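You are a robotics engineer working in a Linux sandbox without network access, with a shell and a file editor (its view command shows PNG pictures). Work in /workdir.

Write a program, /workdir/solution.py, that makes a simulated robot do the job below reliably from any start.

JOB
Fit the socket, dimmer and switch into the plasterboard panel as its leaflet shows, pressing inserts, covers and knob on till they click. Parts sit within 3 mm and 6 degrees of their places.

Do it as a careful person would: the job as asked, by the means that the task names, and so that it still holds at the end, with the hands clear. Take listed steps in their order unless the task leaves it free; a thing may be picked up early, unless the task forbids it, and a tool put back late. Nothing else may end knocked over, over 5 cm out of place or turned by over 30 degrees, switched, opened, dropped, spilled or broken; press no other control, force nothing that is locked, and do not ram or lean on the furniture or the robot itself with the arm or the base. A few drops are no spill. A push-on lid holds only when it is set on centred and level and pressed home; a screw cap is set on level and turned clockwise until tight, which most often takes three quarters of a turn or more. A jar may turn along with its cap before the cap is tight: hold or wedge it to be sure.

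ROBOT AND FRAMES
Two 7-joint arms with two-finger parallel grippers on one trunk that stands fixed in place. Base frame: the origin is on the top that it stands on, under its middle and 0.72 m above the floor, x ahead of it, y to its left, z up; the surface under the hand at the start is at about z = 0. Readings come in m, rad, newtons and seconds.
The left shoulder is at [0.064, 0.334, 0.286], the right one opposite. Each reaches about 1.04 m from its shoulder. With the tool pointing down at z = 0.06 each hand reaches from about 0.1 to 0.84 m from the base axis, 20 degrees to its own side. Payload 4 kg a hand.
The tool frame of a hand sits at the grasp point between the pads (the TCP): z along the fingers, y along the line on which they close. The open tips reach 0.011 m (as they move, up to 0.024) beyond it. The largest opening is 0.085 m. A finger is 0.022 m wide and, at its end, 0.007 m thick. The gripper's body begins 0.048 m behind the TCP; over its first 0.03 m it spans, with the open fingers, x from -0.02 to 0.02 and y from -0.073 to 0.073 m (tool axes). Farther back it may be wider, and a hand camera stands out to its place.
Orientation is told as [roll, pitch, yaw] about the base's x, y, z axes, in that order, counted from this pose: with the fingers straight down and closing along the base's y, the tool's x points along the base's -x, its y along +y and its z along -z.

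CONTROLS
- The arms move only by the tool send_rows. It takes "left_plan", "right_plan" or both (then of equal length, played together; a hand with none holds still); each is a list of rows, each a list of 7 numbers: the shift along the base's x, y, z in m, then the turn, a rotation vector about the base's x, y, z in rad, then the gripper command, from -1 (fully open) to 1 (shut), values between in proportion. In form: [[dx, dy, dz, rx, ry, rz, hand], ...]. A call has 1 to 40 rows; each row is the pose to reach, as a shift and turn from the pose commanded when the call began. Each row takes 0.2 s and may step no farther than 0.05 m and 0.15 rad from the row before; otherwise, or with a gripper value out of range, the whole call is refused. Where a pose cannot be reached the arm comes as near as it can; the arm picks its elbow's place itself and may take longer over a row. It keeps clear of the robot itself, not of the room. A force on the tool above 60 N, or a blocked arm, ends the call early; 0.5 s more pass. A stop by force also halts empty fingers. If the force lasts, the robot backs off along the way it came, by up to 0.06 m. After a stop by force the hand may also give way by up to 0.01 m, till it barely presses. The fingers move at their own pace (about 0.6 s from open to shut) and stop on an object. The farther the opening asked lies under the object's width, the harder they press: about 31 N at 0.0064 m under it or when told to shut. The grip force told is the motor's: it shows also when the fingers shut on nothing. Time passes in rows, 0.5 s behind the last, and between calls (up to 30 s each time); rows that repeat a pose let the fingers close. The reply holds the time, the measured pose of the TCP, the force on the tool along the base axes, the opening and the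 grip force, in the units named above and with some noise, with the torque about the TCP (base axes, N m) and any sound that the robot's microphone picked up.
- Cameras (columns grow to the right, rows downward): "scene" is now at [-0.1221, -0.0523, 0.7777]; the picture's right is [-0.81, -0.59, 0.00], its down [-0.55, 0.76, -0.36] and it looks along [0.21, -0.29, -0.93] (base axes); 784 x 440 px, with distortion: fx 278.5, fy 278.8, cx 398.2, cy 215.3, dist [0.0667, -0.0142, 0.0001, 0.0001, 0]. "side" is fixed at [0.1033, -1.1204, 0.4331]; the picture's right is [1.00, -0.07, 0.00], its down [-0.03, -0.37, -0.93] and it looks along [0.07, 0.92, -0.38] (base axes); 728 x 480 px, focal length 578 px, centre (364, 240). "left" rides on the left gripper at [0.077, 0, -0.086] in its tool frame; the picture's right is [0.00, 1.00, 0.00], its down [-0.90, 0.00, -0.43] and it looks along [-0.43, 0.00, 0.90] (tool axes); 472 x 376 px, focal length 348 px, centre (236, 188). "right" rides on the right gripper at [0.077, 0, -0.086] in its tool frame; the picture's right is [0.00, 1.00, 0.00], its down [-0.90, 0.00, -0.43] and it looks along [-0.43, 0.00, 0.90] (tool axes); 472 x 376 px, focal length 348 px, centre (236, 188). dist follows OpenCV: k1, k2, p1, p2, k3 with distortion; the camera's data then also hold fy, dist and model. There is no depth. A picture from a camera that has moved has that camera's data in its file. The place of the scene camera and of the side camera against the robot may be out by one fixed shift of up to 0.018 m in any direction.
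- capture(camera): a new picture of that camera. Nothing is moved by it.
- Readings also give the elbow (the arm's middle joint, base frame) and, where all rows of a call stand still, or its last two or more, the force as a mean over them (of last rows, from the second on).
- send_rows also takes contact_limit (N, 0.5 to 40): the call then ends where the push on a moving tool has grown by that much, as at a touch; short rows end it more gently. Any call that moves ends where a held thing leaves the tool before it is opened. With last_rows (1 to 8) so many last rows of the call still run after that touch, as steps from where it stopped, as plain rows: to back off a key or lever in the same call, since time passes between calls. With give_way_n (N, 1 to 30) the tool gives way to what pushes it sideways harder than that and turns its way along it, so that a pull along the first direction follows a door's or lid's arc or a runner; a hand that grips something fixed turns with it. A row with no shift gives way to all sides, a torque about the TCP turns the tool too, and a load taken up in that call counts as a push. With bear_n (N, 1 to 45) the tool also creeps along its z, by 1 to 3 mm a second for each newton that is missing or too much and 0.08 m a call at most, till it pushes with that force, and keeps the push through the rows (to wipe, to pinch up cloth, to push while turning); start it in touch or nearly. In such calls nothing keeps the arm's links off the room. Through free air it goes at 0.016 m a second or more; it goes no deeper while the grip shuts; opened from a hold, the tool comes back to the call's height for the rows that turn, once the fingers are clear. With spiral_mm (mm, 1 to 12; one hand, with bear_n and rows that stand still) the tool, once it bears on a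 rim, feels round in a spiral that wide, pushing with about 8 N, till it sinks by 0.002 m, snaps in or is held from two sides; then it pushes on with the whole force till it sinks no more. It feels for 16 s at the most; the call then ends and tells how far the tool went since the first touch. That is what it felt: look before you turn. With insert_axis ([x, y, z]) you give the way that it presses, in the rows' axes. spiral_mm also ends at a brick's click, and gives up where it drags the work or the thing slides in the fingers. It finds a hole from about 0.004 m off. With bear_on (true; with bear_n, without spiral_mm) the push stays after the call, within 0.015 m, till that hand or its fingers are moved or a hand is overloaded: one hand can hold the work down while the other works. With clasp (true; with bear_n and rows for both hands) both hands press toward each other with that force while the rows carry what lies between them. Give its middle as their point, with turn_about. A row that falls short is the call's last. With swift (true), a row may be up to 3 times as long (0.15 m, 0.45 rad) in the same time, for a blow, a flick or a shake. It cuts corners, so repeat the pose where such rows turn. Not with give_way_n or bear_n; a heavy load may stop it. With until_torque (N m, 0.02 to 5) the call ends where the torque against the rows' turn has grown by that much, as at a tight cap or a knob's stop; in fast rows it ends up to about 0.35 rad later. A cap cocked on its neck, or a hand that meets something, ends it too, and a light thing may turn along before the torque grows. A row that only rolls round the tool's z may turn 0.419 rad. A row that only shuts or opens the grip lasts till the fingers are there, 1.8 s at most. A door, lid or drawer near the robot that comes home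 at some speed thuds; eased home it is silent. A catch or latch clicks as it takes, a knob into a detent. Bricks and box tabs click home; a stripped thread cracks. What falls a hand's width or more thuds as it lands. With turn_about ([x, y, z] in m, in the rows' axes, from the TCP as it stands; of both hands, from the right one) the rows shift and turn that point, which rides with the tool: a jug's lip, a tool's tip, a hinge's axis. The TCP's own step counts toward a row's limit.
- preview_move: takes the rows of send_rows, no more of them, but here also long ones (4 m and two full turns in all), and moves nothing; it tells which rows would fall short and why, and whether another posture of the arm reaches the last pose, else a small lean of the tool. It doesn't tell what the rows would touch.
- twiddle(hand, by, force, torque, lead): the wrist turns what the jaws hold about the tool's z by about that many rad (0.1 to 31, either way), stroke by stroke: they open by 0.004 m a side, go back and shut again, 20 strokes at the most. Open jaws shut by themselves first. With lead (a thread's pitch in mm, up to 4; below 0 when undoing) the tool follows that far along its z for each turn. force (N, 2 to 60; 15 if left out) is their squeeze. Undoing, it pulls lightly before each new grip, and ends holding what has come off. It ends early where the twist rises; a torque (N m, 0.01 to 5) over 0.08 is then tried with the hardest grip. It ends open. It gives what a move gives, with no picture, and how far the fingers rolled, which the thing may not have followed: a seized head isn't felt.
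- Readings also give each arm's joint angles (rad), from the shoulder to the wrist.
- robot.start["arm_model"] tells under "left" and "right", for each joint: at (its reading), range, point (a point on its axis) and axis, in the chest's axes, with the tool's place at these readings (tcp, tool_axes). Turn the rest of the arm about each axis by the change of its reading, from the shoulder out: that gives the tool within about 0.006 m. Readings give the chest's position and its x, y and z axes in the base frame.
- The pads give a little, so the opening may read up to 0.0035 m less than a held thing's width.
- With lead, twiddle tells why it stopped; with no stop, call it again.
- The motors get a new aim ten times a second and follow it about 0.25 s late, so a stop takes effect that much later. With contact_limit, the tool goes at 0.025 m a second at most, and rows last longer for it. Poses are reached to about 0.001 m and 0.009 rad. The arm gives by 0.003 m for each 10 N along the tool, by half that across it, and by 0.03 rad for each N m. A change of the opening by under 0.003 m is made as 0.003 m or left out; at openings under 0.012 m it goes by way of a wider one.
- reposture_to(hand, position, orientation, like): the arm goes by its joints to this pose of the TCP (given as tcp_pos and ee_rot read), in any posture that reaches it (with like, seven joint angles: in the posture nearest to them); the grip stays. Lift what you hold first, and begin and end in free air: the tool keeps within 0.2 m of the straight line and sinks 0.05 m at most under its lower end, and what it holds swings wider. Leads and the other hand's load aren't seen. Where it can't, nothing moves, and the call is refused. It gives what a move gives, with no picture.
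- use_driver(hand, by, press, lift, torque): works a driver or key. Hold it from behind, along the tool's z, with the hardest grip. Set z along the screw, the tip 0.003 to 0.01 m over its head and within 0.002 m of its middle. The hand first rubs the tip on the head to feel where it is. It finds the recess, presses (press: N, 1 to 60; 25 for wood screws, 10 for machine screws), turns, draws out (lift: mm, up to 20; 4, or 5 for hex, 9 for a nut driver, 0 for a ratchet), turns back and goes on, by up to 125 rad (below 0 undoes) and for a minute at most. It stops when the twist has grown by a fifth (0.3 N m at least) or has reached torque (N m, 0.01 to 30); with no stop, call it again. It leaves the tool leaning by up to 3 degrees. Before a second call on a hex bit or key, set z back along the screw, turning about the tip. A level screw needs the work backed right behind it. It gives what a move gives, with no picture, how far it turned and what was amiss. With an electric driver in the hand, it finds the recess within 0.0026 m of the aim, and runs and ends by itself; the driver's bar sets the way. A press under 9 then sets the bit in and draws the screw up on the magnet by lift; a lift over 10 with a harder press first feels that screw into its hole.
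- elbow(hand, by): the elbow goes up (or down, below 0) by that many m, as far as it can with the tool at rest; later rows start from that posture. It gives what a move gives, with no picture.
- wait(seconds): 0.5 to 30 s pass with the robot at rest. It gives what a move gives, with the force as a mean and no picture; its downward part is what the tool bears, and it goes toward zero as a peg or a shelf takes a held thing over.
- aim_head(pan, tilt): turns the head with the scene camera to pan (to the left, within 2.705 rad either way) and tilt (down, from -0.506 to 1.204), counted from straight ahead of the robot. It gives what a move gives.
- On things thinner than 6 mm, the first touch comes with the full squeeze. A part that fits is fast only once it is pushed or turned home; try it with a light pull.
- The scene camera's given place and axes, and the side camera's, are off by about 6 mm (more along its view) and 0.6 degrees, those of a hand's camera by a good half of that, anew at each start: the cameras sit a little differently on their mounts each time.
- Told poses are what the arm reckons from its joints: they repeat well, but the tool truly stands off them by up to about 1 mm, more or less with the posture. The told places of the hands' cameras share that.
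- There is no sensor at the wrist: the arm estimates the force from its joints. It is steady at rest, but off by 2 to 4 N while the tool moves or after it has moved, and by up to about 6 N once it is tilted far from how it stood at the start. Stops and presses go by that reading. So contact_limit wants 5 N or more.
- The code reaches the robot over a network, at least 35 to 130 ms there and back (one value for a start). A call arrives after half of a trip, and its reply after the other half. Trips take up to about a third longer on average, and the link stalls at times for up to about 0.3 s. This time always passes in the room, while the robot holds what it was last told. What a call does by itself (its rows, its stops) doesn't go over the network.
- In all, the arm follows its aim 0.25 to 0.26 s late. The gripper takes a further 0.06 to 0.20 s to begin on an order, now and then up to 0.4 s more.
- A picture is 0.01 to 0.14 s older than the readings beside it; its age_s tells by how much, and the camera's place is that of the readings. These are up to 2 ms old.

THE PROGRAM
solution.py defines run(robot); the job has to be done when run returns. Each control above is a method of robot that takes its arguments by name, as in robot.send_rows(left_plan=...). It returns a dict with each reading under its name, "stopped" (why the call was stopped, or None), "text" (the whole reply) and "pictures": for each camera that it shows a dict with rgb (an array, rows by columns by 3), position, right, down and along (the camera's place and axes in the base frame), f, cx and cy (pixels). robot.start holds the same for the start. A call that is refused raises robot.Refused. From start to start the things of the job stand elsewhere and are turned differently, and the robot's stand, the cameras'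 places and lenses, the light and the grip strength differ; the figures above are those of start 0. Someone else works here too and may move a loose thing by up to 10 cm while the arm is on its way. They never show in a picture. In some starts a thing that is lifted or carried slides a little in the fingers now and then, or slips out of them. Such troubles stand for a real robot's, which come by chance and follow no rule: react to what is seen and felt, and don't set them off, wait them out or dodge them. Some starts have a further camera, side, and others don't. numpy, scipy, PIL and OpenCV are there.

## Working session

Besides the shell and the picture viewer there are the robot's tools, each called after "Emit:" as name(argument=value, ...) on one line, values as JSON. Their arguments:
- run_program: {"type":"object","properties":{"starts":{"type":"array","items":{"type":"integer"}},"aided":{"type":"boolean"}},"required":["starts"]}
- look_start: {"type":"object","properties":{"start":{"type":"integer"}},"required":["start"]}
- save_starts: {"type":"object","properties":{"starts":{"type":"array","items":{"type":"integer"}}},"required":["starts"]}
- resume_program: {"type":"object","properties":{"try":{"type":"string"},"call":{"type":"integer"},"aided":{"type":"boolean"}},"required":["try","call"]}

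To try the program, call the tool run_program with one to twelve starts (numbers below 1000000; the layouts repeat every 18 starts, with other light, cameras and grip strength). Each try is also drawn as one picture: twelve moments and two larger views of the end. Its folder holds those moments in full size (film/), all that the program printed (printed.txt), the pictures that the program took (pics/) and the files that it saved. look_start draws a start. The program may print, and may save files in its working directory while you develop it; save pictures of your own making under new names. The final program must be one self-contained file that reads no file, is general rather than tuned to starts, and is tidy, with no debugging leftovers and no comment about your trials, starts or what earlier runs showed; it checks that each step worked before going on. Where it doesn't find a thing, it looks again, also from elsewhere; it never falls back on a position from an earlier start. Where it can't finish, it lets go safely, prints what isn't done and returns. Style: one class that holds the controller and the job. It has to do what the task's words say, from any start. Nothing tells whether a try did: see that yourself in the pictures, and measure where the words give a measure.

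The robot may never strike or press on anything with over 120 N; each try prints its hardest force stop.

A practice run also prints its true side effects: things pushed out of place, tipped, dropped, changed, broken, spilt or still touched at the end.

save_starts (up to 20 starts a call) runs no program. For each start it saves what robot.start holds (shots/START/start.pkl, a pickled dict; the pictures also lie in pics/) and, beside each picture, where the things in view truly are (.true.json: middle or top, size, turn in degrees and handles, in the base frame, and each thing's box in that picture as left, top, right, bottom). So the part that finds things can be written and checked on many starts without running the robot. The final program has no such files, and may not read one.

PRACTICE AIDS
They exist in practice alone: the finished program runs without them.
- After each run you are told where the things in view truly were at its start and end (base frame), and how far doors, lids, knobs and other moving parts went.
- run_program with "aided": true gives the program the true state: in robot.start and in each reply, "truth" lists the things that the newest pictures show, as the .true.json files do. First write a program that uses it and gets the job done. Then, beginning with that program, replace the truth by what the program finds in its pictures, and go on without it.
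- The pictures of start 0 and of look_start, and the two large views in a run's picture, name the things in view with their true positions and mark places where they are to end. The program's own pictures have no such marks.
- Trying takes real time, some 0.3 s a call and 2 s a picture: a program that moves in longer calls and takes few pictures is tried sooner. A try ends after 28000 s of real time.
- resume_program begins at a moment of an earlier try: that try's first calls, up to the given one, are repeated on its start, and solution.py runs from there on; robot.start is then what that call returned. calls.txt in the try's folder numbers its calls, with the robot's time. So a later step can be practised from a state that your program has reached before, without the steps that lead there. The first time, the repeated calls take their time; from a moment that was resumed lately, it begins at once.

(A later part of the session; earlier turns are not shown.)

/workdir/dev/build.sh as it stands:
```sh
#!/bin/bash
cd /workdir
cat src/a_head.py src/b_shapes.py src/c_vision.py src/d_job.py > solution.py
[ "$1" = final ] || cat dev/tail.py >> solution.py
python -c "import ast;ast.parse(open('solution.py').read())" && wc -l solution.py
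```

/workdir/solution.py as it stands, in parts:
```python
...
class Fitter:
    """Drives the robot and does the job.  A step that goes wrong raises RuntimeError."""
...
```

View /workdir/runs/069_start215/film.png

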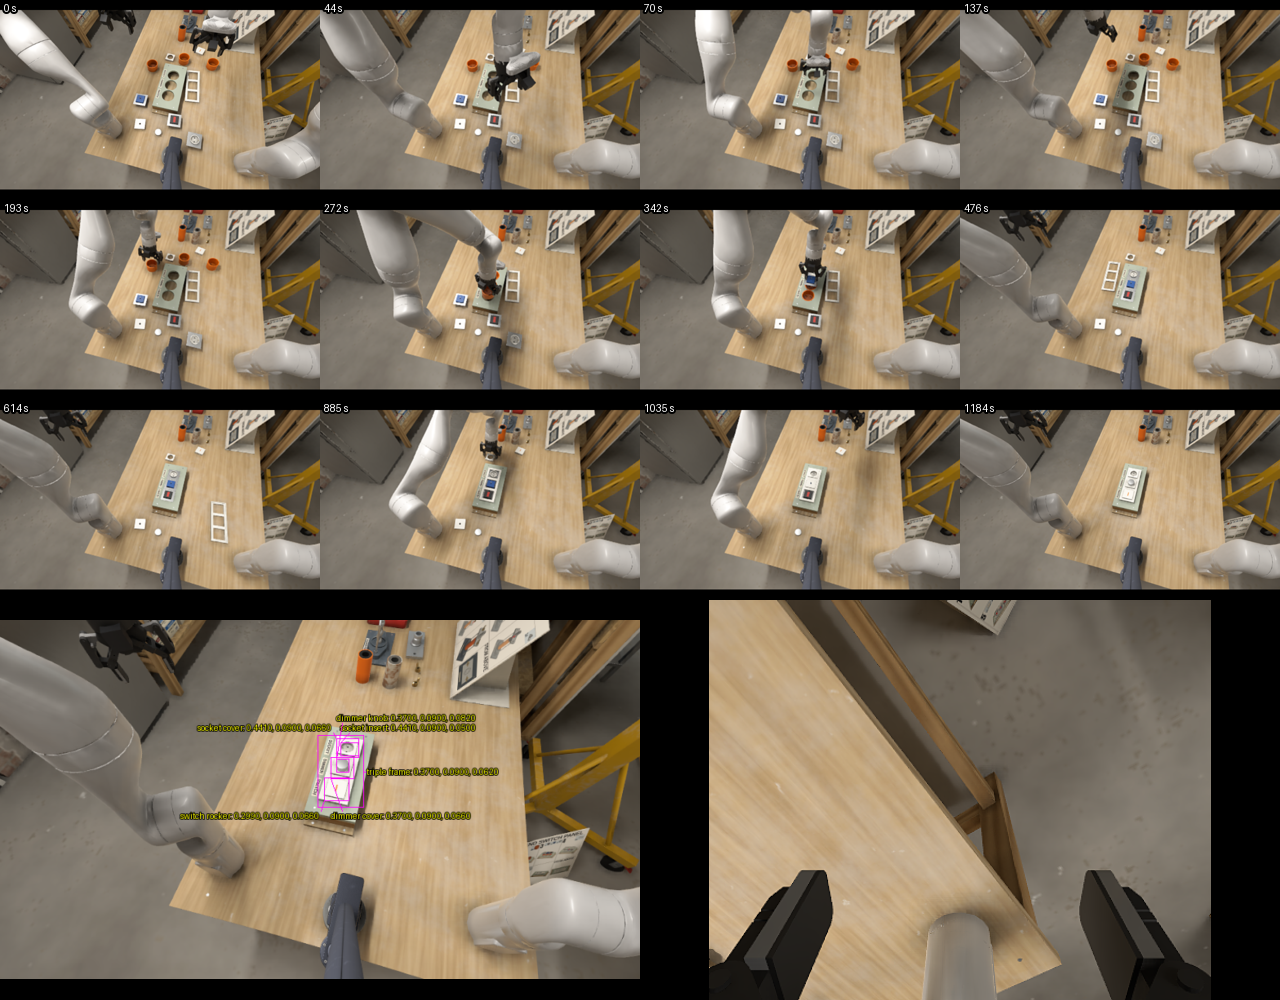

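```bash
cd /workdir && cat > dev/balk.py <<'E'

_sight = Fitter.sight
_balked = set()
def _balk(s, seat):
    n = len(s.fitted)
    if n in _balked or n not in (1, 3, 4, 6, 7, 9, 10):
        return _sight(s, seat)
    _balked.add(n)
    _sight(s, seat)
    raise RuntimeError("balked on purpose")
Fitter.sight = _balk
E
dev/build.sh; cat dev/balk.py >> solution.py
```

```text
1852 solution.py
```

Emit:
run_program(starts=[48,219,220,233])

```text
start 48: the program ran to its end; ended at 1909 s after 891 calls; force stops 0; side effects: none; picture: runs/070_start48/film.png
truly, at the start (base frame, m): wall box middle [0.143, -0.103, 0.024], turned -122.0 degrees; wall box middle [0.308, -0.041, 0.024], turned -112.0 degrees; wall box middle [0.431, -0.083, 0.024], turned -92.0 degrees; triple frame middle [0.406, -0.264, 0.006], turned -82.0 degrees; socket insert middle [0.43, -0.489, 0.02], turned -112.0 degrees; dimmer insert middle [0.143, -0.494, 0.028], turned -87.0 degrees; switch insert middle [0.301, -0.52, 0.02], turned -99.0 degrees; socket cover middle [0.144, 0.073, 0.007], turned -118.0 degrees; dimmer cover middle [0.134, -0.617, 0.007], turned -97.0 degrees; switch rocker middle [0.413, 0.039, 0.007], turned -83.0 degrees; dimmer knob middle [0.311, -0.652, 0.008], turned -84.0 degrees; panel leaflet middle [0.613, -0.261, 0.133], turned -95.0 degrees; worn stator middle [0.34, 0.155, 0.05], turned -90.0 degrees; wing nut middle [0.43, 0.17, 0.012], turned -120.0 degrees; new stator middle [0.24, 0.16, 0.05], turned -90.0 degrees
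truly, at the end (base frame, m): wall box middle [0.26, -0.351, 0.034], turned -89.0 degrees; wall box middle [0.26, -0.28, 0.034], turned -88.0 degrees; wall box middle [0.26, -0.209, 0.034], turned -89.0 degrees; triple frame middle [0.26, -0.28, 0.062], turned -90.0 degrees; socket insert middle [0.26, -0.209, 0.05], turned -89.0 degrees; dimmer insert middle [0.26, -0.28, 0.057], turned -90.0 degrees; switch insert middle [0.26, -0.351, 0.05], turned -90.0 degrees; socket cover middle [0.26, -0.209, 0.066], turned -90.0 degrees; dimmer cover middle [0.134, -0.617, 0.007], turned -97.0 degrees; switch rocker middle [0.413, 0.039, 0.007], turned -83.0 degrees; dimmer knob middle [0.311, -0.652, 0.008], turned -84.0 degrees; scrap tray middle [0.275, 0.545, 0.018], turned -90.0 degrees; outlet flange middle [0.405, 0.375, 0.027], turned -87.0 degrees; pump leaflet middle [0.649, 0.335, 0.133], turned -90.0 degrees; wing nut middle [0.43, 0.245, 0.012], turned -70.0 degrees
wall box: balked on purpose
socket insert: balked on purpose
dimmer insert: the way to it is not seen to be clear
dimmer insert: balked on purpose
frame: balked on purpose
socket cover: balked on purpose
socket cover: it slipped out of the fingers
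dimmer cover: the way to it is not seen to be clear
a part was not found
Not fitted: dimmer cover, switch rocker, knob

start 219: the program ran to its end; ended at 1389 s after 725 calls; force stops 0; side effects: none; picture: runs/070_start219/film.png
truly, at the start (base frame, m): wall box middle [0.142, -0.03, 0.024], turned -87.0 degrees; wall box middle [0.25, -0.056, 0.024], turned -80.0 degrees; wall box middle [0.429, -0.077, 0.024], turned -74.0 degrees; triple frame middle [0.416, -0.281, 0.006], turned -96.0 degrees; socket insert middle [0.433, -0.464, 0.02], turned -91.0 degrees; dimmer insert middle [0.217, -0.481, 0.028], turned -65.0 degrees; switch insert middle [0.331, -0.526, 0.02], turned -79.0 degrees; socket cover middle [0.197, 0.076, 0.007], turned -96.0 degrees; dimmer cover middle [0.138, -0.598, 0.007], turned -91.0 degrees; switch rocker middle [0.314, 0.064, 0.007], turned -118.0 degrees; dimmer knob middle [0.416, -0.568, 0.008], turned -115.0 degrees; panel leaflet middle [0.624, -0.385, 0.133], turned -93.0 degrees; worn stator middle [0.34, 0.155, 0.05], turned -90.0 degrees; wing nut middle [0.43, 0.17, 0.012], turned -120.0 degrees; new stator middle [0.24, 0.16, 0.05], turned -90.0 degrees
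truly, at the end (base frame, m): wall box middle [0.26, -0.351, 0.034], turned -90.0 degrees; wall box middle [0.26, -0.279, 0.034], turned -90.0 degrees; wall box middle [0.26, -0.208, 0.034], turned -90.0 degrees; triple frame middle [0.26, -0.28, 0.062], turned -90.0 degrees; socket insert middle [0.26, -0.209, 0.05], turned 91.0 degrees; dimmer insert middle [0.26, -0.28, 0.057], turned -90.0 degrees; switch insert middle [0.26, -0.351, 0.05], turned -90.0 degrees; socket cover middle [0.26, -0.209, 0.066], turned -90.0 degrees; dimmer cover middle [0.26, -0.28, 0.066], turned -90.0 degrees; switch rocker middle [0.26, -0.351, 0.066], turned -91.0 degrees; dimmer knob middle [0.26, -0.28, 0.082], turned -74.0 degrees; scrap tray middle [0.275, 0.545, 0.018], turned -90.0 degrees; outlet flange middle [0.405, 0.375, 0.027], turned -87.0 degrees; panel leaflet middle [0.624, -0.385, 0.133], turned -93.0 degrees; pump leaflet middle [0.649, 0.335, 0.133], turned -90.0 degrees; wing nut middle [0.43, 0.245, 0.012], turned -70.0 degrees
wall box: balked on purpose
socket insert: it slipped out of the fingers
dimmer insert: balked on purpose
frame: balked on purpose
socket cover: balked on purpose
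switch rocker: balked on purpose
knob: balked on purpose

start 220: the program ran to its end; ended at 1252 s after 695 calls; force stops 0; side effects: none; picture: runs/070_start220/film.png
truly, at the start (base frame, m): wall box middle [0.224, -0.07, 0.024], turned -82.0 degrees; wall box middle [0.316, -0.04, 0.024], turned -94.0 degrees; wall box middle [0.422, 0.001, 0.024], turned -118.0 degrees; triple frame middle [0.398, -0.269, 0.006], turned -77.0 degrees; socket insert middle [0.411, -0.572, 0.02], turned -93.0 degrees; dimmer insert middle [0.205, -0.502, 0.028], turned -72.0 degrees; switch insert middle [0.314, -0.523, 0.02], turned -72.0 degrees; socket cover middle [0.228, 0.039, 0.007], turned -116.0 degrees; dimmer cover middle [0.151, -0.632, 0.007], turned -63.0 degrees; switch rocker middle [0.329, 0.063, 0.007], turned -83.0 degrees; dimmer knob middle [0.359, -0.651, 0.008], turned -68.0 degrees; worn stator middle [0.34, 0.155, 0.05], turned -90.0 degrees; panel leaflet middle [0.609, -0.284, 0.133], turned -90.0 degrees; wing nut middle [0.43, 0.17, 0.012], turned -120.0 degrees; new stator middle [0.24, 0.16, 0.05], turned -90.0 degrees; wing nut middle [0.43, 0.245, 0.012], turned -70.0 degrees
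truly, at the end (base frame, m): wall box middle [0.26, -0.209, 0.034], turned -91.0 degrees; wall box middle [0.26, -0.279, 0.034], turned -90.0 degrees; wall box middle [0.261, -0.351, 0.034], turned -92.0 degrees; triple frame middle [0.26, -0.279, 0.062], turned -90.0 degrees; socket insert middle [0.26, -0.209, 0.05], turned -91.0 degrees; dimmer insert middle [0.26, -0.28, 0.057], turned -90.0 degrees; switch insert middle [0.26, -0.351, 0.05], turned -90.0 degrees; socket cover middle [0.26, -0.209, 0.066], turned -90.0 degrees; dimmer cover middle [0.26, -0.28, 0.066], turned -90.0 degrees; switch rocker middle [0.26, -0.351, 0.066], turned -90.0 degrees; dimmer knob middle [0.26, -0.28, 0.082], turned -46.0 degrees; scrap tray middle [0.275, 0.545, 0.018], turned -90.0 degrees; outlet flange middle [0.405, 0.375, 0.027], turned -87.0 degrees; panel leaflet middle [0.609, -0.284, 0.133], turned -90.0 degrees; pump leaflet middle [0.649, 0.335, 0.133], turned -90.0 degrees; wing nut middle [0.43, 0.245, 0.012], turned -70.0 degrees
wall box: balked on purpose
socket insert: balked on purpose
dimmer insert: balked on purpose
frame: balked on purpose
socket cover: balked on purpose
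switch rocker: balked on purpose
knob: balked on purpose

start 233: the program ran to its end; ended at 1527 s after 778 calls; force stops 0; side effects: none; picture: runs/070_start233/film.png
truly, at the start (base frame, m): wall box middle [0.504, 0.241, 0.024], turned -166.0 degrees; wall box middle [0.605, 0.053, 0.024], turned -169.0 degrees; wall box middle [0.603, -0.13, 0.024], turned 152.0 degrees; triple frame middle [0.428, -0.035, 0.006], turned -173.0 degrees; socket insert middle [0.102, -0.089, 0.02], turned -179.0 degrees; dimmer insert middle [0.251, 0.238, 0.028], turned -177.0 degrees; switch insert middle [0.177, 0.027, 0.02], turned -175.0 degrees; socket cover middle [0.615, 0.148, 0.007], turned 175.0 degrees; dimmer cover middle [0.119, 0.2, 0.007], turned -169.0 degrees; switch rocker middle [0.719, -0.04, 0.007], turned 164.0 degrees; dimmer knob middle [0.1, 0.095, 0.008], turned 176.0 degrees
truly, at the end (base frame, m): wall box middle [0.441, 0.089, 0.034], turned -180.0 degrees; wall box middle [0.371, 0.09, 0.034], turned -180.0 degrees; wall box middle [0.299, 0.09, 0.034], turned -179.0 degrees; triple frame middle [0.37, 0.089, 0.062], turned -180.0 degrees; socket insert middle [0.441, 0.09, 0.05], turned -180.0 degrees; dimmer insert middle [0.37, 0.09, 0.057], turned 180.0 degrees; switch insert middle [0.299, 0.09, 0.05], turned 180.0 degrees; socket cover middle [0.441, 0.09, 0.066], turned -180.0 degrees; dimmer cover middle [0.37, 0.09, 0.066], turned 180.0 degrees; switch rocker middle [0.299, 0.09, 0.066], turned 180.0 degrees; dimmer knob middle [0.37, 0.09, 0.082], turned -161.0 degrees
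wall box: balked on purpose
socket insert: balked on purpose
dimmer insert: balked on purpose
frame: balked on purpose
frame: it was not between the fingers
socket cover: balked on purpose
switch rocker: balked on purpose
switch rocker: it slipped out of the fingers
knob: balked on purpose
```

```bash
cd /workdir && ls && wc -l src/*.py && cat dev/build.sh && ls runs | tail -5 && ls runs/070*
```

```text
dev
pics
runs
shots
solution.py
src
src_before_fetch
start0
tab.py
tab2.py
  263 src/a_head.py
  178 src/b_shapes.py
  363 src/c_vision.py
  976 src/d_job.py
 1780 total
#!/bin/bash
cd /workdir
cat src/a_head.py src/b_shapes.py src/c_vision.py src/d_job.py > solution.py
[ "$1" = final ] || cat dev/tail.py >> solution.py
python -c "import ast;ast.parse(open('solution.py').read())" && wc -l solution.py
069_start218
070_start219
070_start220
070_start233
070_start48
runs/070_start219:
calls.txt
film
film.png
log.txt
map_right.png
pics
printed.txt
solution.py
state.pkl

runs/070_start220:
calls.txt
film
film.png
log.txt
map_right.png
pics
printed.txt
solution.py
state.pkl

runs/070_start233:
calls.txt
film
film.png
log.txt
map_left.png
pics
printed.txt
solution.py
state.pkl

runs/070_start48:
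calls.txt
film
film.png
log.txt
map_left.png
map_right.png
pics
printed.txt
solution.py
state.pkl
```

```bash
cd /workdir && sed -n 1,420p src/d_job.py
```

```text
class Fitter:
    """Drives the robot and does the job.  A step that goes wrong raises RuntimeError."""

    def __init__(self, robot):
        self.robot = robot
        self.readings = dict(robot.start)
        self.shoulders = {hand: np.array([*robot.start["arm_model"][hand]["point"][0][:2],
                                          robot.start["chest position"][2]]) for hand in HANDS}
        self.hand = self.worker = HANDS[0]
        self.aim = self.panel = self.held = self.lost = None
        self.gap = FULL_OPENING
        self.sounds = ""
        self.mount = np.eye(4)
        self.tints = {hand: [] for hand in HANDS}
        self.skyline = np.full(MAP_SIZE, TALLEST, np.float32)
        self.loose, self.fitted, self.unchecked = [], [], []
        self.failed_grasps, self.phantoms, self.blind_hands = [], [], []

    # The arm

    def call(self, control, **arguments):
        reply = control(**arguments)
        self.readings.update(reply)
        self.sounds += str(reply.get("heard") or "")
        return reply

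    def tool(self):
        turn = Rotation.from_euler("xyz", self.readings[f"{self.hand}_ee_rot"]).as_rotvec()
        return nudge([*self.readings[f"{self.hand}_tcp_pos"], *turn]) @ DOWN

    def joints(self):
        return np.array(self.readings[f"{self.hand}_joint angles"])

    def flipped(self):
        """Whether the wrist has gone over to its other posture, where it has less room to turn."""
        roll, bend = self.joints()[4:6]
        return abs(roll) > np.pi / 2 and bend < 0

    def opening(self):
        return self.readings[f"{self.hand}_opening"]

    def use(self, hand):
        self.hand = hand
        self.aim = self.tool()

    def polar(self, pose):
        """The wrist's radius, bearing and rise from the shoulder; the tool's twist, lean, roll."""
        x, y, rise = pose[:3, 3] - WRIST * pose[:3, 2] - self.shoulders[self.hand]
        bearing = np.arctan2(y, x)
        return np.array([np.hypot(x, y), bearing, rise, wrap(heading(pose) - bearing - np.pi),
                         np.arctan2(pose[2, 0], -pose[2, 2]), np.arcsin(pose[2, 1])])

    def from_polar(self, radius, bearing, rise, twist, lean=0.0, roll=0.0):
        wrist = carried(shifted(*self.shoulders[self.hand], bearing), np.array([radius, 0, rise]))
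        return tool_pose(wrist, bearing + twist + np.pi, lean, roll) @ shifted(z=WRIST)

    def strain(self, pose):
        """How awkward a pose is for the arm; infinite where it is out of reach."""
        if pose[2, 2] > -0.6:
            return np.inf
        radius, bearing, rise, twist, _, roll = self.polar(pose)
        nearest, farthest = wrist_radii(rise)
        spare = min(radius - nearest, farthest - radius)
        if spare < 0 or abs(twist) > 2.65 or abs(bearing) > 2.3:
            return np.inf
        return (8 * max(0.012 - spare, 0) + 0.01 * twist ** 2 + 0.3 * max(abs(twist) - 2.2, 0)
                + 3 * roll ** 2)

    def rows(self, poses):
        """The poses as a plan for the hand, with turns that run on past half a circle."""
        rows, last = [], np.zeros(3)
        for pose in poses:
            shift, turn = np.split(offset(self.aim, pose), 2)
            other = turn * (1 - 2 * np.pi / max(np.linalg.norm(turn), 1e-6))
            last = min(turn, other, key=lambda way: np.linalg.norm(way - last))
            rows.append([*shift.tolist(), *last.tolist(), 1 - 2 * self.gap / FULL_OPENING])
        return {f"{self.hand}_plan": rows}

    def follow(self, poses, **options):
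        """Takes the tool through the poses, and tells whether it got to the last."""
        for first in range(0, len(poses), 40):
            batch = poses[first:first + 40]
            stopped = self.call(self.robot.send_rows, **self.rows(batch), **options)["stopped"]
            arrived = not stopped and within(self.tool(), batch[-1], 0.004, 0.05)
            pushing = not stopped and "contact_limit" in options
            self.aim = batch[-1] if arrived or pushing else self.tool()
            if self.held and ("left the tool" in str(stopped)
                              or self.opening() < self.held.hold.grip.width / 2):
                self.held, self.lost, self.unchecked = None, self.aim, self.open_boxes()
                raise RuntimeError("it slipped out of the fingers")
            if not arrived:
                return False
        return True

    def straight(self, goal, stride=0.02, **options):
        step = offset(self.aim, goal)
        count = int(max(np.linalg.norm(step[:3]) / stride, np.linalg.norm(step[3:]) / 0.1)) + 1
        poses = [moved(self.aim, step * row / count) for row in range(1, count + 1)]
        return self.follow([*poses, goal], **options)

    def rise(self, height):
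        self.straight(raised(self.aim, height), 0.01)

    def lower(self, height, force=7, stride=0.002):
        """Goes straight down to a height, and tells whether it got there without that push."""
        return self.straight(raised(self.aim, height - self.aim[2, 3]), stride, contact_limit=force)

    def line_up(self, goal, point):
        """Goes to a pose nearby, then corrects its yaw and the place of a point on the tool."""
        if not any(self.straight(goal, 0.004, contact_limit=8) for _ in range(2)):
            raise RuntimeError("something is in the way")
        for _ in range(3):
            miss = offset(self.tool() @ point, goal @ point) * (1, 1, 1, 0, 0, 1)
            if np.hypot(*miss[:2]) < 0.00025 and abs(miss[2]) < 0.0006 and abs(miss[5]) < 0.006:
                return
            self.aim = moved(goal, -0.6 * miss)
            self.straight(goal)

    def set_gap(self, gap):
        self.gap = min(gap, FULL_OPENING)
        self.follow([self.aim, self.aim])

    def leg(self, start, end):
        """Poses, a row apart, between two sets of polar coordinates."""
        count = 1
        while True:
            shares = np.linspace(0, 1, count + 1)
            shares = (shares + shares ** 2 * (3 - 2 * shares)) / 2
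            poses = [self.from_polar(*(start + share * (end - start))) for share in shares]
            steps = np.reshape([offset(*pair) for pair in zip(poses, poses[1:])], (-1, 2, 3))
            excess = (np.linalg.norm(steps, axis=2) / (0.04, 0.13)).max()
            if excess < 1:
                return poses[1:]
            count = int(count * excess) + 1

    def crossings(self, start, end):
        """Paths between two sets of polar coordinates: the direct one, then detours."""
        yield self.leg(start, end)
        rise = max(start[2], end[2])
        for radius in (min(start[0], end[0]), 0.33):
            for bearing, attitude in itertools.product((start[1], end[1]), (start[3:], end[3:])):
                corner = np.array([np.clip(radius, *wrist_radii(rise)), bearing, rise, *attitude])
                yield self.leg(start, corner) + self.leg(corner, end)

    def route(self, start, goal):
        """Poses that lead up, round the shoulder as low as is safe, and down to the goal."""
        points = hand_points(self.opening())
        if self.held:
            points = np.vstack([points, carried(self.held.pose, skin(self.held.form.solids))])
        ends = [self.polar(pose) for pose in (start, goal)]
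        tight, roomy = self.obstacles(0.004), self.obstacles(0.016)

        def clear(pose):
            near = any(within(pose, self.from_polar(*top), 0.04, 0.4) for top in tops)
            return clearance(tight if near else roomy, carried(pose, points)) > 0.012

        for level in CARRY_LEVELS:
            tops = [end.copy() for end in ends]
            for top, pose in zip(tops, (start, goal)):
                top[2] += max(level - carried(pose, points)[:, 2].min(), 0)
                top[0] = np.clip(top[0], *wrist_radii(top[2]))
            crossing = next((path for path in self.crossings(*tops) if all(map(clear, path))), None)
            if crossing:
                break
        return [*self.leg(ends[0], tops[0]), *(crossing or self.leg(*tops)),
                *self.leg(tops[1], ends[1]), goal]

    def travel(self, goal):
        if self.follow(self.route(self.aim, goal)):
            return
        if not self.readings["stopped"]:
            self.rise(max(TALLEST + 0.05 - self.aim[2, 3], 0))
            self.unwind()
            if self.follow(self.route(self.aim, goal)):
                return
        raise RuntimeError("the arm did not get there")

    def feasible(self, poses):
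        """Whether the robot says that the arm can go from where it is through these poses."""
        path = [pose for ends in zip([self.aim, *poses], poses) for pose in self.route(*ends)]
        some = path[::-(len(path) // 40 + 1)][::-1]
        reply = self.call(self.robot.preview_move, **self.rows(some))
        return "every row is in reach" in reply["text"]

    def parking_pose(self, lean=0.0):
        side = np.sign(self.shoulders[self.hand][1])
        bearing = side * (1.5 if self.hand in self.blind_hands else 0.6)
        return self.from_polar(0.34, bearing, TALLEST + 0.07, 0, lean)

    def unwind(self):
        """From high up, goes by the joints to the parking pose: elbow up and wrist plain.

        A flipped wrist is first turned back with the tool nearly in line with the forearm.
        """
        poses = [self.parking_pose()]
        if self.flipped():
            poses.insert(0, self.parking_pose(lean=1.3))
            self.follow(self.leg(self.polar(self.aim), self.polar(poses[0])))
        with contextlib.suppress(self.robot.Refused):
            for pose in poses:
                angles = Rotation.from_matrix((pose @ DOWN)[:3, :3]).as_euler("xyz")
                self.call(self.robot.reposture_to, hand=self.hand, position=pose[:3, 3].tolist(),
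                          orientation=angles.tolist(), like=list(PARKED))
        self.aim = self.tool()

    def park(self):
        self.travel(self.parking_pose())
        if abs(self.joints() - PARKED)[1:].max() > 1.2:
            self.unwind()

    # Looking

    def look(self):
        """A view from the hand's camera, with the fingers blanked out."""
        picture = self.call(self.robot.capture, camera=self.hand)["pictures"][self.hand]
        view = view_of(picture, self.tints[self.hand])
        self.tints[self.hand].append(view.tint)
        view.pose = view.told @ self.mount
        fingers = painted(view, SimpleNamespace(solids=finger_solids(self.opening())), self.tool())
        view.colours[cv2.dilate(fingers, np.ones((21, 21))) > 0] = 0
        return view

    def look_at(self, point, distance, lean=0.3, twist=None):
        """A view of a point from about that far, lean and twist; None if the arm can't give one."""
        heights, points = self.obstacles(0.02), hand_points(FULL_OPENING)
        weight, twist = (0.2, self.polar(self.aim)[3] / 2) if twist is None else (1, twist)
        standoff = shifted(*(np.array([0.33, 0, -0.944]) * distance - CAMERA))
        options = []
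        for yaw, tilt in itertools.product(np.arange(24) * np.pi / 12, np.arange(-1, 5) * 0.15):
            pose = tool_pose(point, yaw, tilt) @ standoff
            cost = (self.strain(pose) + 2 * abs(tilt - lean)
                    + weight * abs(self.polar(pose)[3] - twist))
            if cost < np.inf and clearance(heights, carried(pose, points)) > 0.01:
                options.append((cost, pose))
        for _, pose in sorted(options, key=lambda option: option[0])[:5]:
            if self.feasible([pose]):
                self.gap = FULL_OPENING
                self.travel(pose)
                return self.look()
        return None

    def overviews(self):
        """Views of the bench from the head as it stands, then turned, then from the hands."""
        for pan in (None, -1.0, 0.0, 1.0):
            if pan is not None:
                self.call(self.robot.aim_head, pan=pan, tilt=1.1)
            yield view_of(self.call(self.robot.capture, camera="scene")["pictures"]["scene"])
        for hand, x, y in itertools.product(HANDS, (0.25, 0.5), (0.0, 0.25, 0.5)):
            self.use(hand)
            view = self.look_at((x, y * np.sign(self.shoulders[hand][1]), 0), 0.5)
            self.park()
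            if view:
                yield view

    def locate_panel(self, view):
        """Takes a rough pose for the panel from a view, and tells whether the view shows it."""
        for pose in sightings(view, PANEL):
            fit = fit_edges(view, PANEL, pose, (0.006, 0.006, 0.001, 0.001, 0.001, 0.04))
            if fit and fit.support > 0.55:
                self.panel = shifted(*fit.pose[:2, 3], 0, heading(fit.pose))
                return True
        return False

    def round_panel(self, radius, count):
        return np.c_[circle(2 * radius, *self.panel[:2, 3], corners=count), np.zeros(count)]

    def on_panel(self, place):
        return all(abs(carried(np.linalg.inv(self.panel), place)[:2]) < (0.17, 0.08))

    def survey(self):
        """Calibrates the camera and finds the parts round the panel; tells if it could."""
        requests = [(point, 0.44) for point in self.round_panel(0.25, 7)]
        requests += [(self.panel[:3, 3], *angle) for angle in (
            (0.36, 0.0, 2.2), (0.27, 0.3, 0.8), (0.36, 0.3, -0.8), (0.27, 0.0, -2.2))]
        views = []
        for request in requests:
            view = self.look_at(*request)
            if view:
                carve(self.skyline, view)
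                views.append(view)
        self.skyline[:] = TALLEST
        if not self.calibrate(views):
            return False
        for view in views:
            view.pose = view.told @ self.mount
            self.take_stock(view)
        return True

    def calibrate(self, views):
        """Finds the panel's pose and how the camera sits on its mount; tells if it could."""
        def good_fits(panel):
            spread = (0.006, 0.006, 0.005, 0.01, 0.01, 0.025)
            fits = [(view, fit_edges(view, PANEL, panel, spread)) for view in views]
            return panel, [(view, fit) for view, fit in fits
                           if fit and fit.support > 0.6 and len(fit.points) > 80]

        guesses = [pose for view in views for pose in sightings(view, PANEL, most=1)]
        rough, fits = max(map(good_fits, [self.panel, *guesses]),
                          key=lambda found: sum(len(fit.points) for _, fit in found[1]))
        if len(fits) < 3:
            return False
        scale = np.array([0.005] * 3 + [0.008] * 3 + [0.05, 0.05, 0.2])

        def poses(values):
            return nudge(values[:6]), rough @ shifted(*values[6:8], yaw=values[8])

        def misses(values):
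            mount, panel = poses(values)
            return np.concatenate([values / scale, *(misfit(view, fit, panel, view.told @ mount)
                                                     for view, fit in fits)])

        best = least_squares(misses, 0 * scale, x_scale=0.01, loss="soft_l1")
        self.mount, self.panel = poses(best.x)
        return True

    def take_stock(self, view):
        """Brings the map and the list of loose parts up to date with a view."""
        carve(self.skyline, view)
        for part in self.loose:
            colours = colours_at(view, carried(part.pose, part.form.spots[0][0]))
            if standing(part.pose) and np.mean(colours & WOOD) >= 0.7:
                self.forget(part)
        for kind in dict(STEPS[len(self.fitted):]):
            form = SHAPES[kind]
            for fit in detections(view, form):
                if self.on_panel(fit.pose[:3, 3]):
                    continue
                rivals = [part for part in self.loose if within(part.pose, fit.pose, 0.03, 4)]
                if all(standing(part.pose) and (part.form is form or part.merit < fit.merit)
                       for part in rivals):
                    self.forget(*rivals)
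                    self.loose.append(thing(form, fit.pose, fit.merit, view))

    def forget(self, *parts):
        self.loose = [part for part in self.loose if all(part is not gone for gone in parts)]

    def miss(self, part):
        """Notes that a part is not where it seemed to be, and has to be looked for."""
        self.forget(part)
        self.phantoms.append(part.pose)
        self.lost = part.pose

    def seat(self):
        """The pose at which the part that is next belongs."""
        kind, gang = STEPS[len(self.fitted)]
        return self.panel @ shifted(GANGS[gang], 0, SHAPES[kind].home)

    def assembly(self):
        """The panel, once it is found, and the parts fitted to it."""
        return [] if self.panel is None else [thing(PANEL, self.panel), *self.fitted]

    def open_boxes(self):
        """The fitted wall boxes that have no insert yet."""
        heights = relief(self.fitted)
        return [part for part in self.fitted if height_at(heights, part.pose[:3, 3]) < 0.06]

    def obstacles(self, margin, without=None):
        """A map of heights, widened by the margin: known things by shape, others as carved."""
        parts = self.assembly() + self.loose
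        unknown = np.where(cv2.dilate(relief(parts), disc(0.012)) > 0, 0, self.skyline)
        unknown = cv2.morphologyEx(unknown, cv2.MORPH_OPEN, disc(0.008))
        known = relief([part for part in parts if part is not without])
        return cv2.dilate(np.maximum(known, unknown), disc(margin))

    def mark_novelty(self, view):
        """Marks each pixel: 1 if it shows something unknown, below 0 if it shows bench or board."""
        known = behind(view, self.obstacles(0.004)) & (painted(view, PLAIN_BOARD, self.panel) == 0)
        for part in [thing(HOLES_AND_LABELS, self.panel), *self.fitted, *self.loose]:
            known |= cv2.dilate(painted(view, part.form, part.pose), np.ones((5, 5))) > 0
        shows = [view.colours & colours > 0 for colours in (BARE | GREEN, WOOD, ANY)]
        view.novelty = np.float32(np.select([shows[0], shows[1], shows[2] & ~known], [-1, -0.2, 1]))

    def new_in(self, view, form):
        """Takes stock from a view, but only returns the poses of new parts of that shape."""
        before = [part.pose for part in self.loose]
        self.take_stock(view)
        new = [part for part in self.loose if part.form is form
               and not any(within(part.pose, old, 0.02, 4) for old in before)]
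        self.forget(*new)
        return [part.pose for part in new]

    def possible(self, part):
        """Whether a part is none that is known, and sunk neither in the bench nor in the panel."""
        form, pose = part.form, part.pose
        points = carried(pose, form.edges[:, :3])
        filled = relief([other for other in self.fitted if other.form is not WALL_BOX])
        twins = [other for other in self.fitted + self.loose if other.form.home == form.home
                 and within(middle_of(form, pose), middle_of(form, other.pose), 0.01, 4)]
        sunk = pose[2, 2] > 0.98 and within(pose, raised(self.seat(), -0.006), 0.004, 4)
        return (not twins and not sunk and resting(form, pose)[2, 3] < pose[2, 3] + 0.004
                and np.mean(points[:, 2] < height_at(filled, points) - 0.003) < 0.5)

    def identify(self, views, form, guesses):
        """The fit to views that the guesses lead to, if it is better than false finds there."""
        known, fits = self.assembly() + self.loose, [thing(form, pose) for pose in guesses]
        for size, count in ((1.0, 10), (0.4, 6), (0.2, 3), (0.1, 1)):
            fits = [fit_views(views, form, fit.pose, size, known) for fit in fits]
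            fits = sorted(filter(self.possible, fits), key=lambda fit: fit.merit)[-count:]
        for fit in fits:
            doubts = sum(within(fit.pose, pose, 0.008, 4) for pose in self.phantoms)
            if fit.merit > 25 + 40 * doubts:
                return thing(form, turned_by_marks(views, form, fit.pose))
        return None

    def study(self, form, point, guesses):
        """Looks at a point from four sides for a part that may lie anyhow; tells if it is there."""
        angles = ((0.0, -1.8), (0.45, -0.8), (0.0, 0.6), (0.45, 1.8))
        views = [view for view in (self.look_at(point, 0.25, *angle) for angle in angles) if view]
        self.park()
        for view in views:
            guesses = guesses + self.new_in(view, form)
            self.mark_novelty(view)
        steps = np.arange(-0.032, 0.033, 0.004)
        likeliest, _ = most_novel(views, form, point + lattice(steps, steps))
        middles = [*(middle_of(form, pose) for pose in guesses),
                   *silhouettes(views, form, likeliest),
                   *tracings(views, form, point, self.assembly() + self.loose)]
        part = self.identify(views, form, lookalikes(form, middles))
        if part:
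            self.loose.append(part)
```

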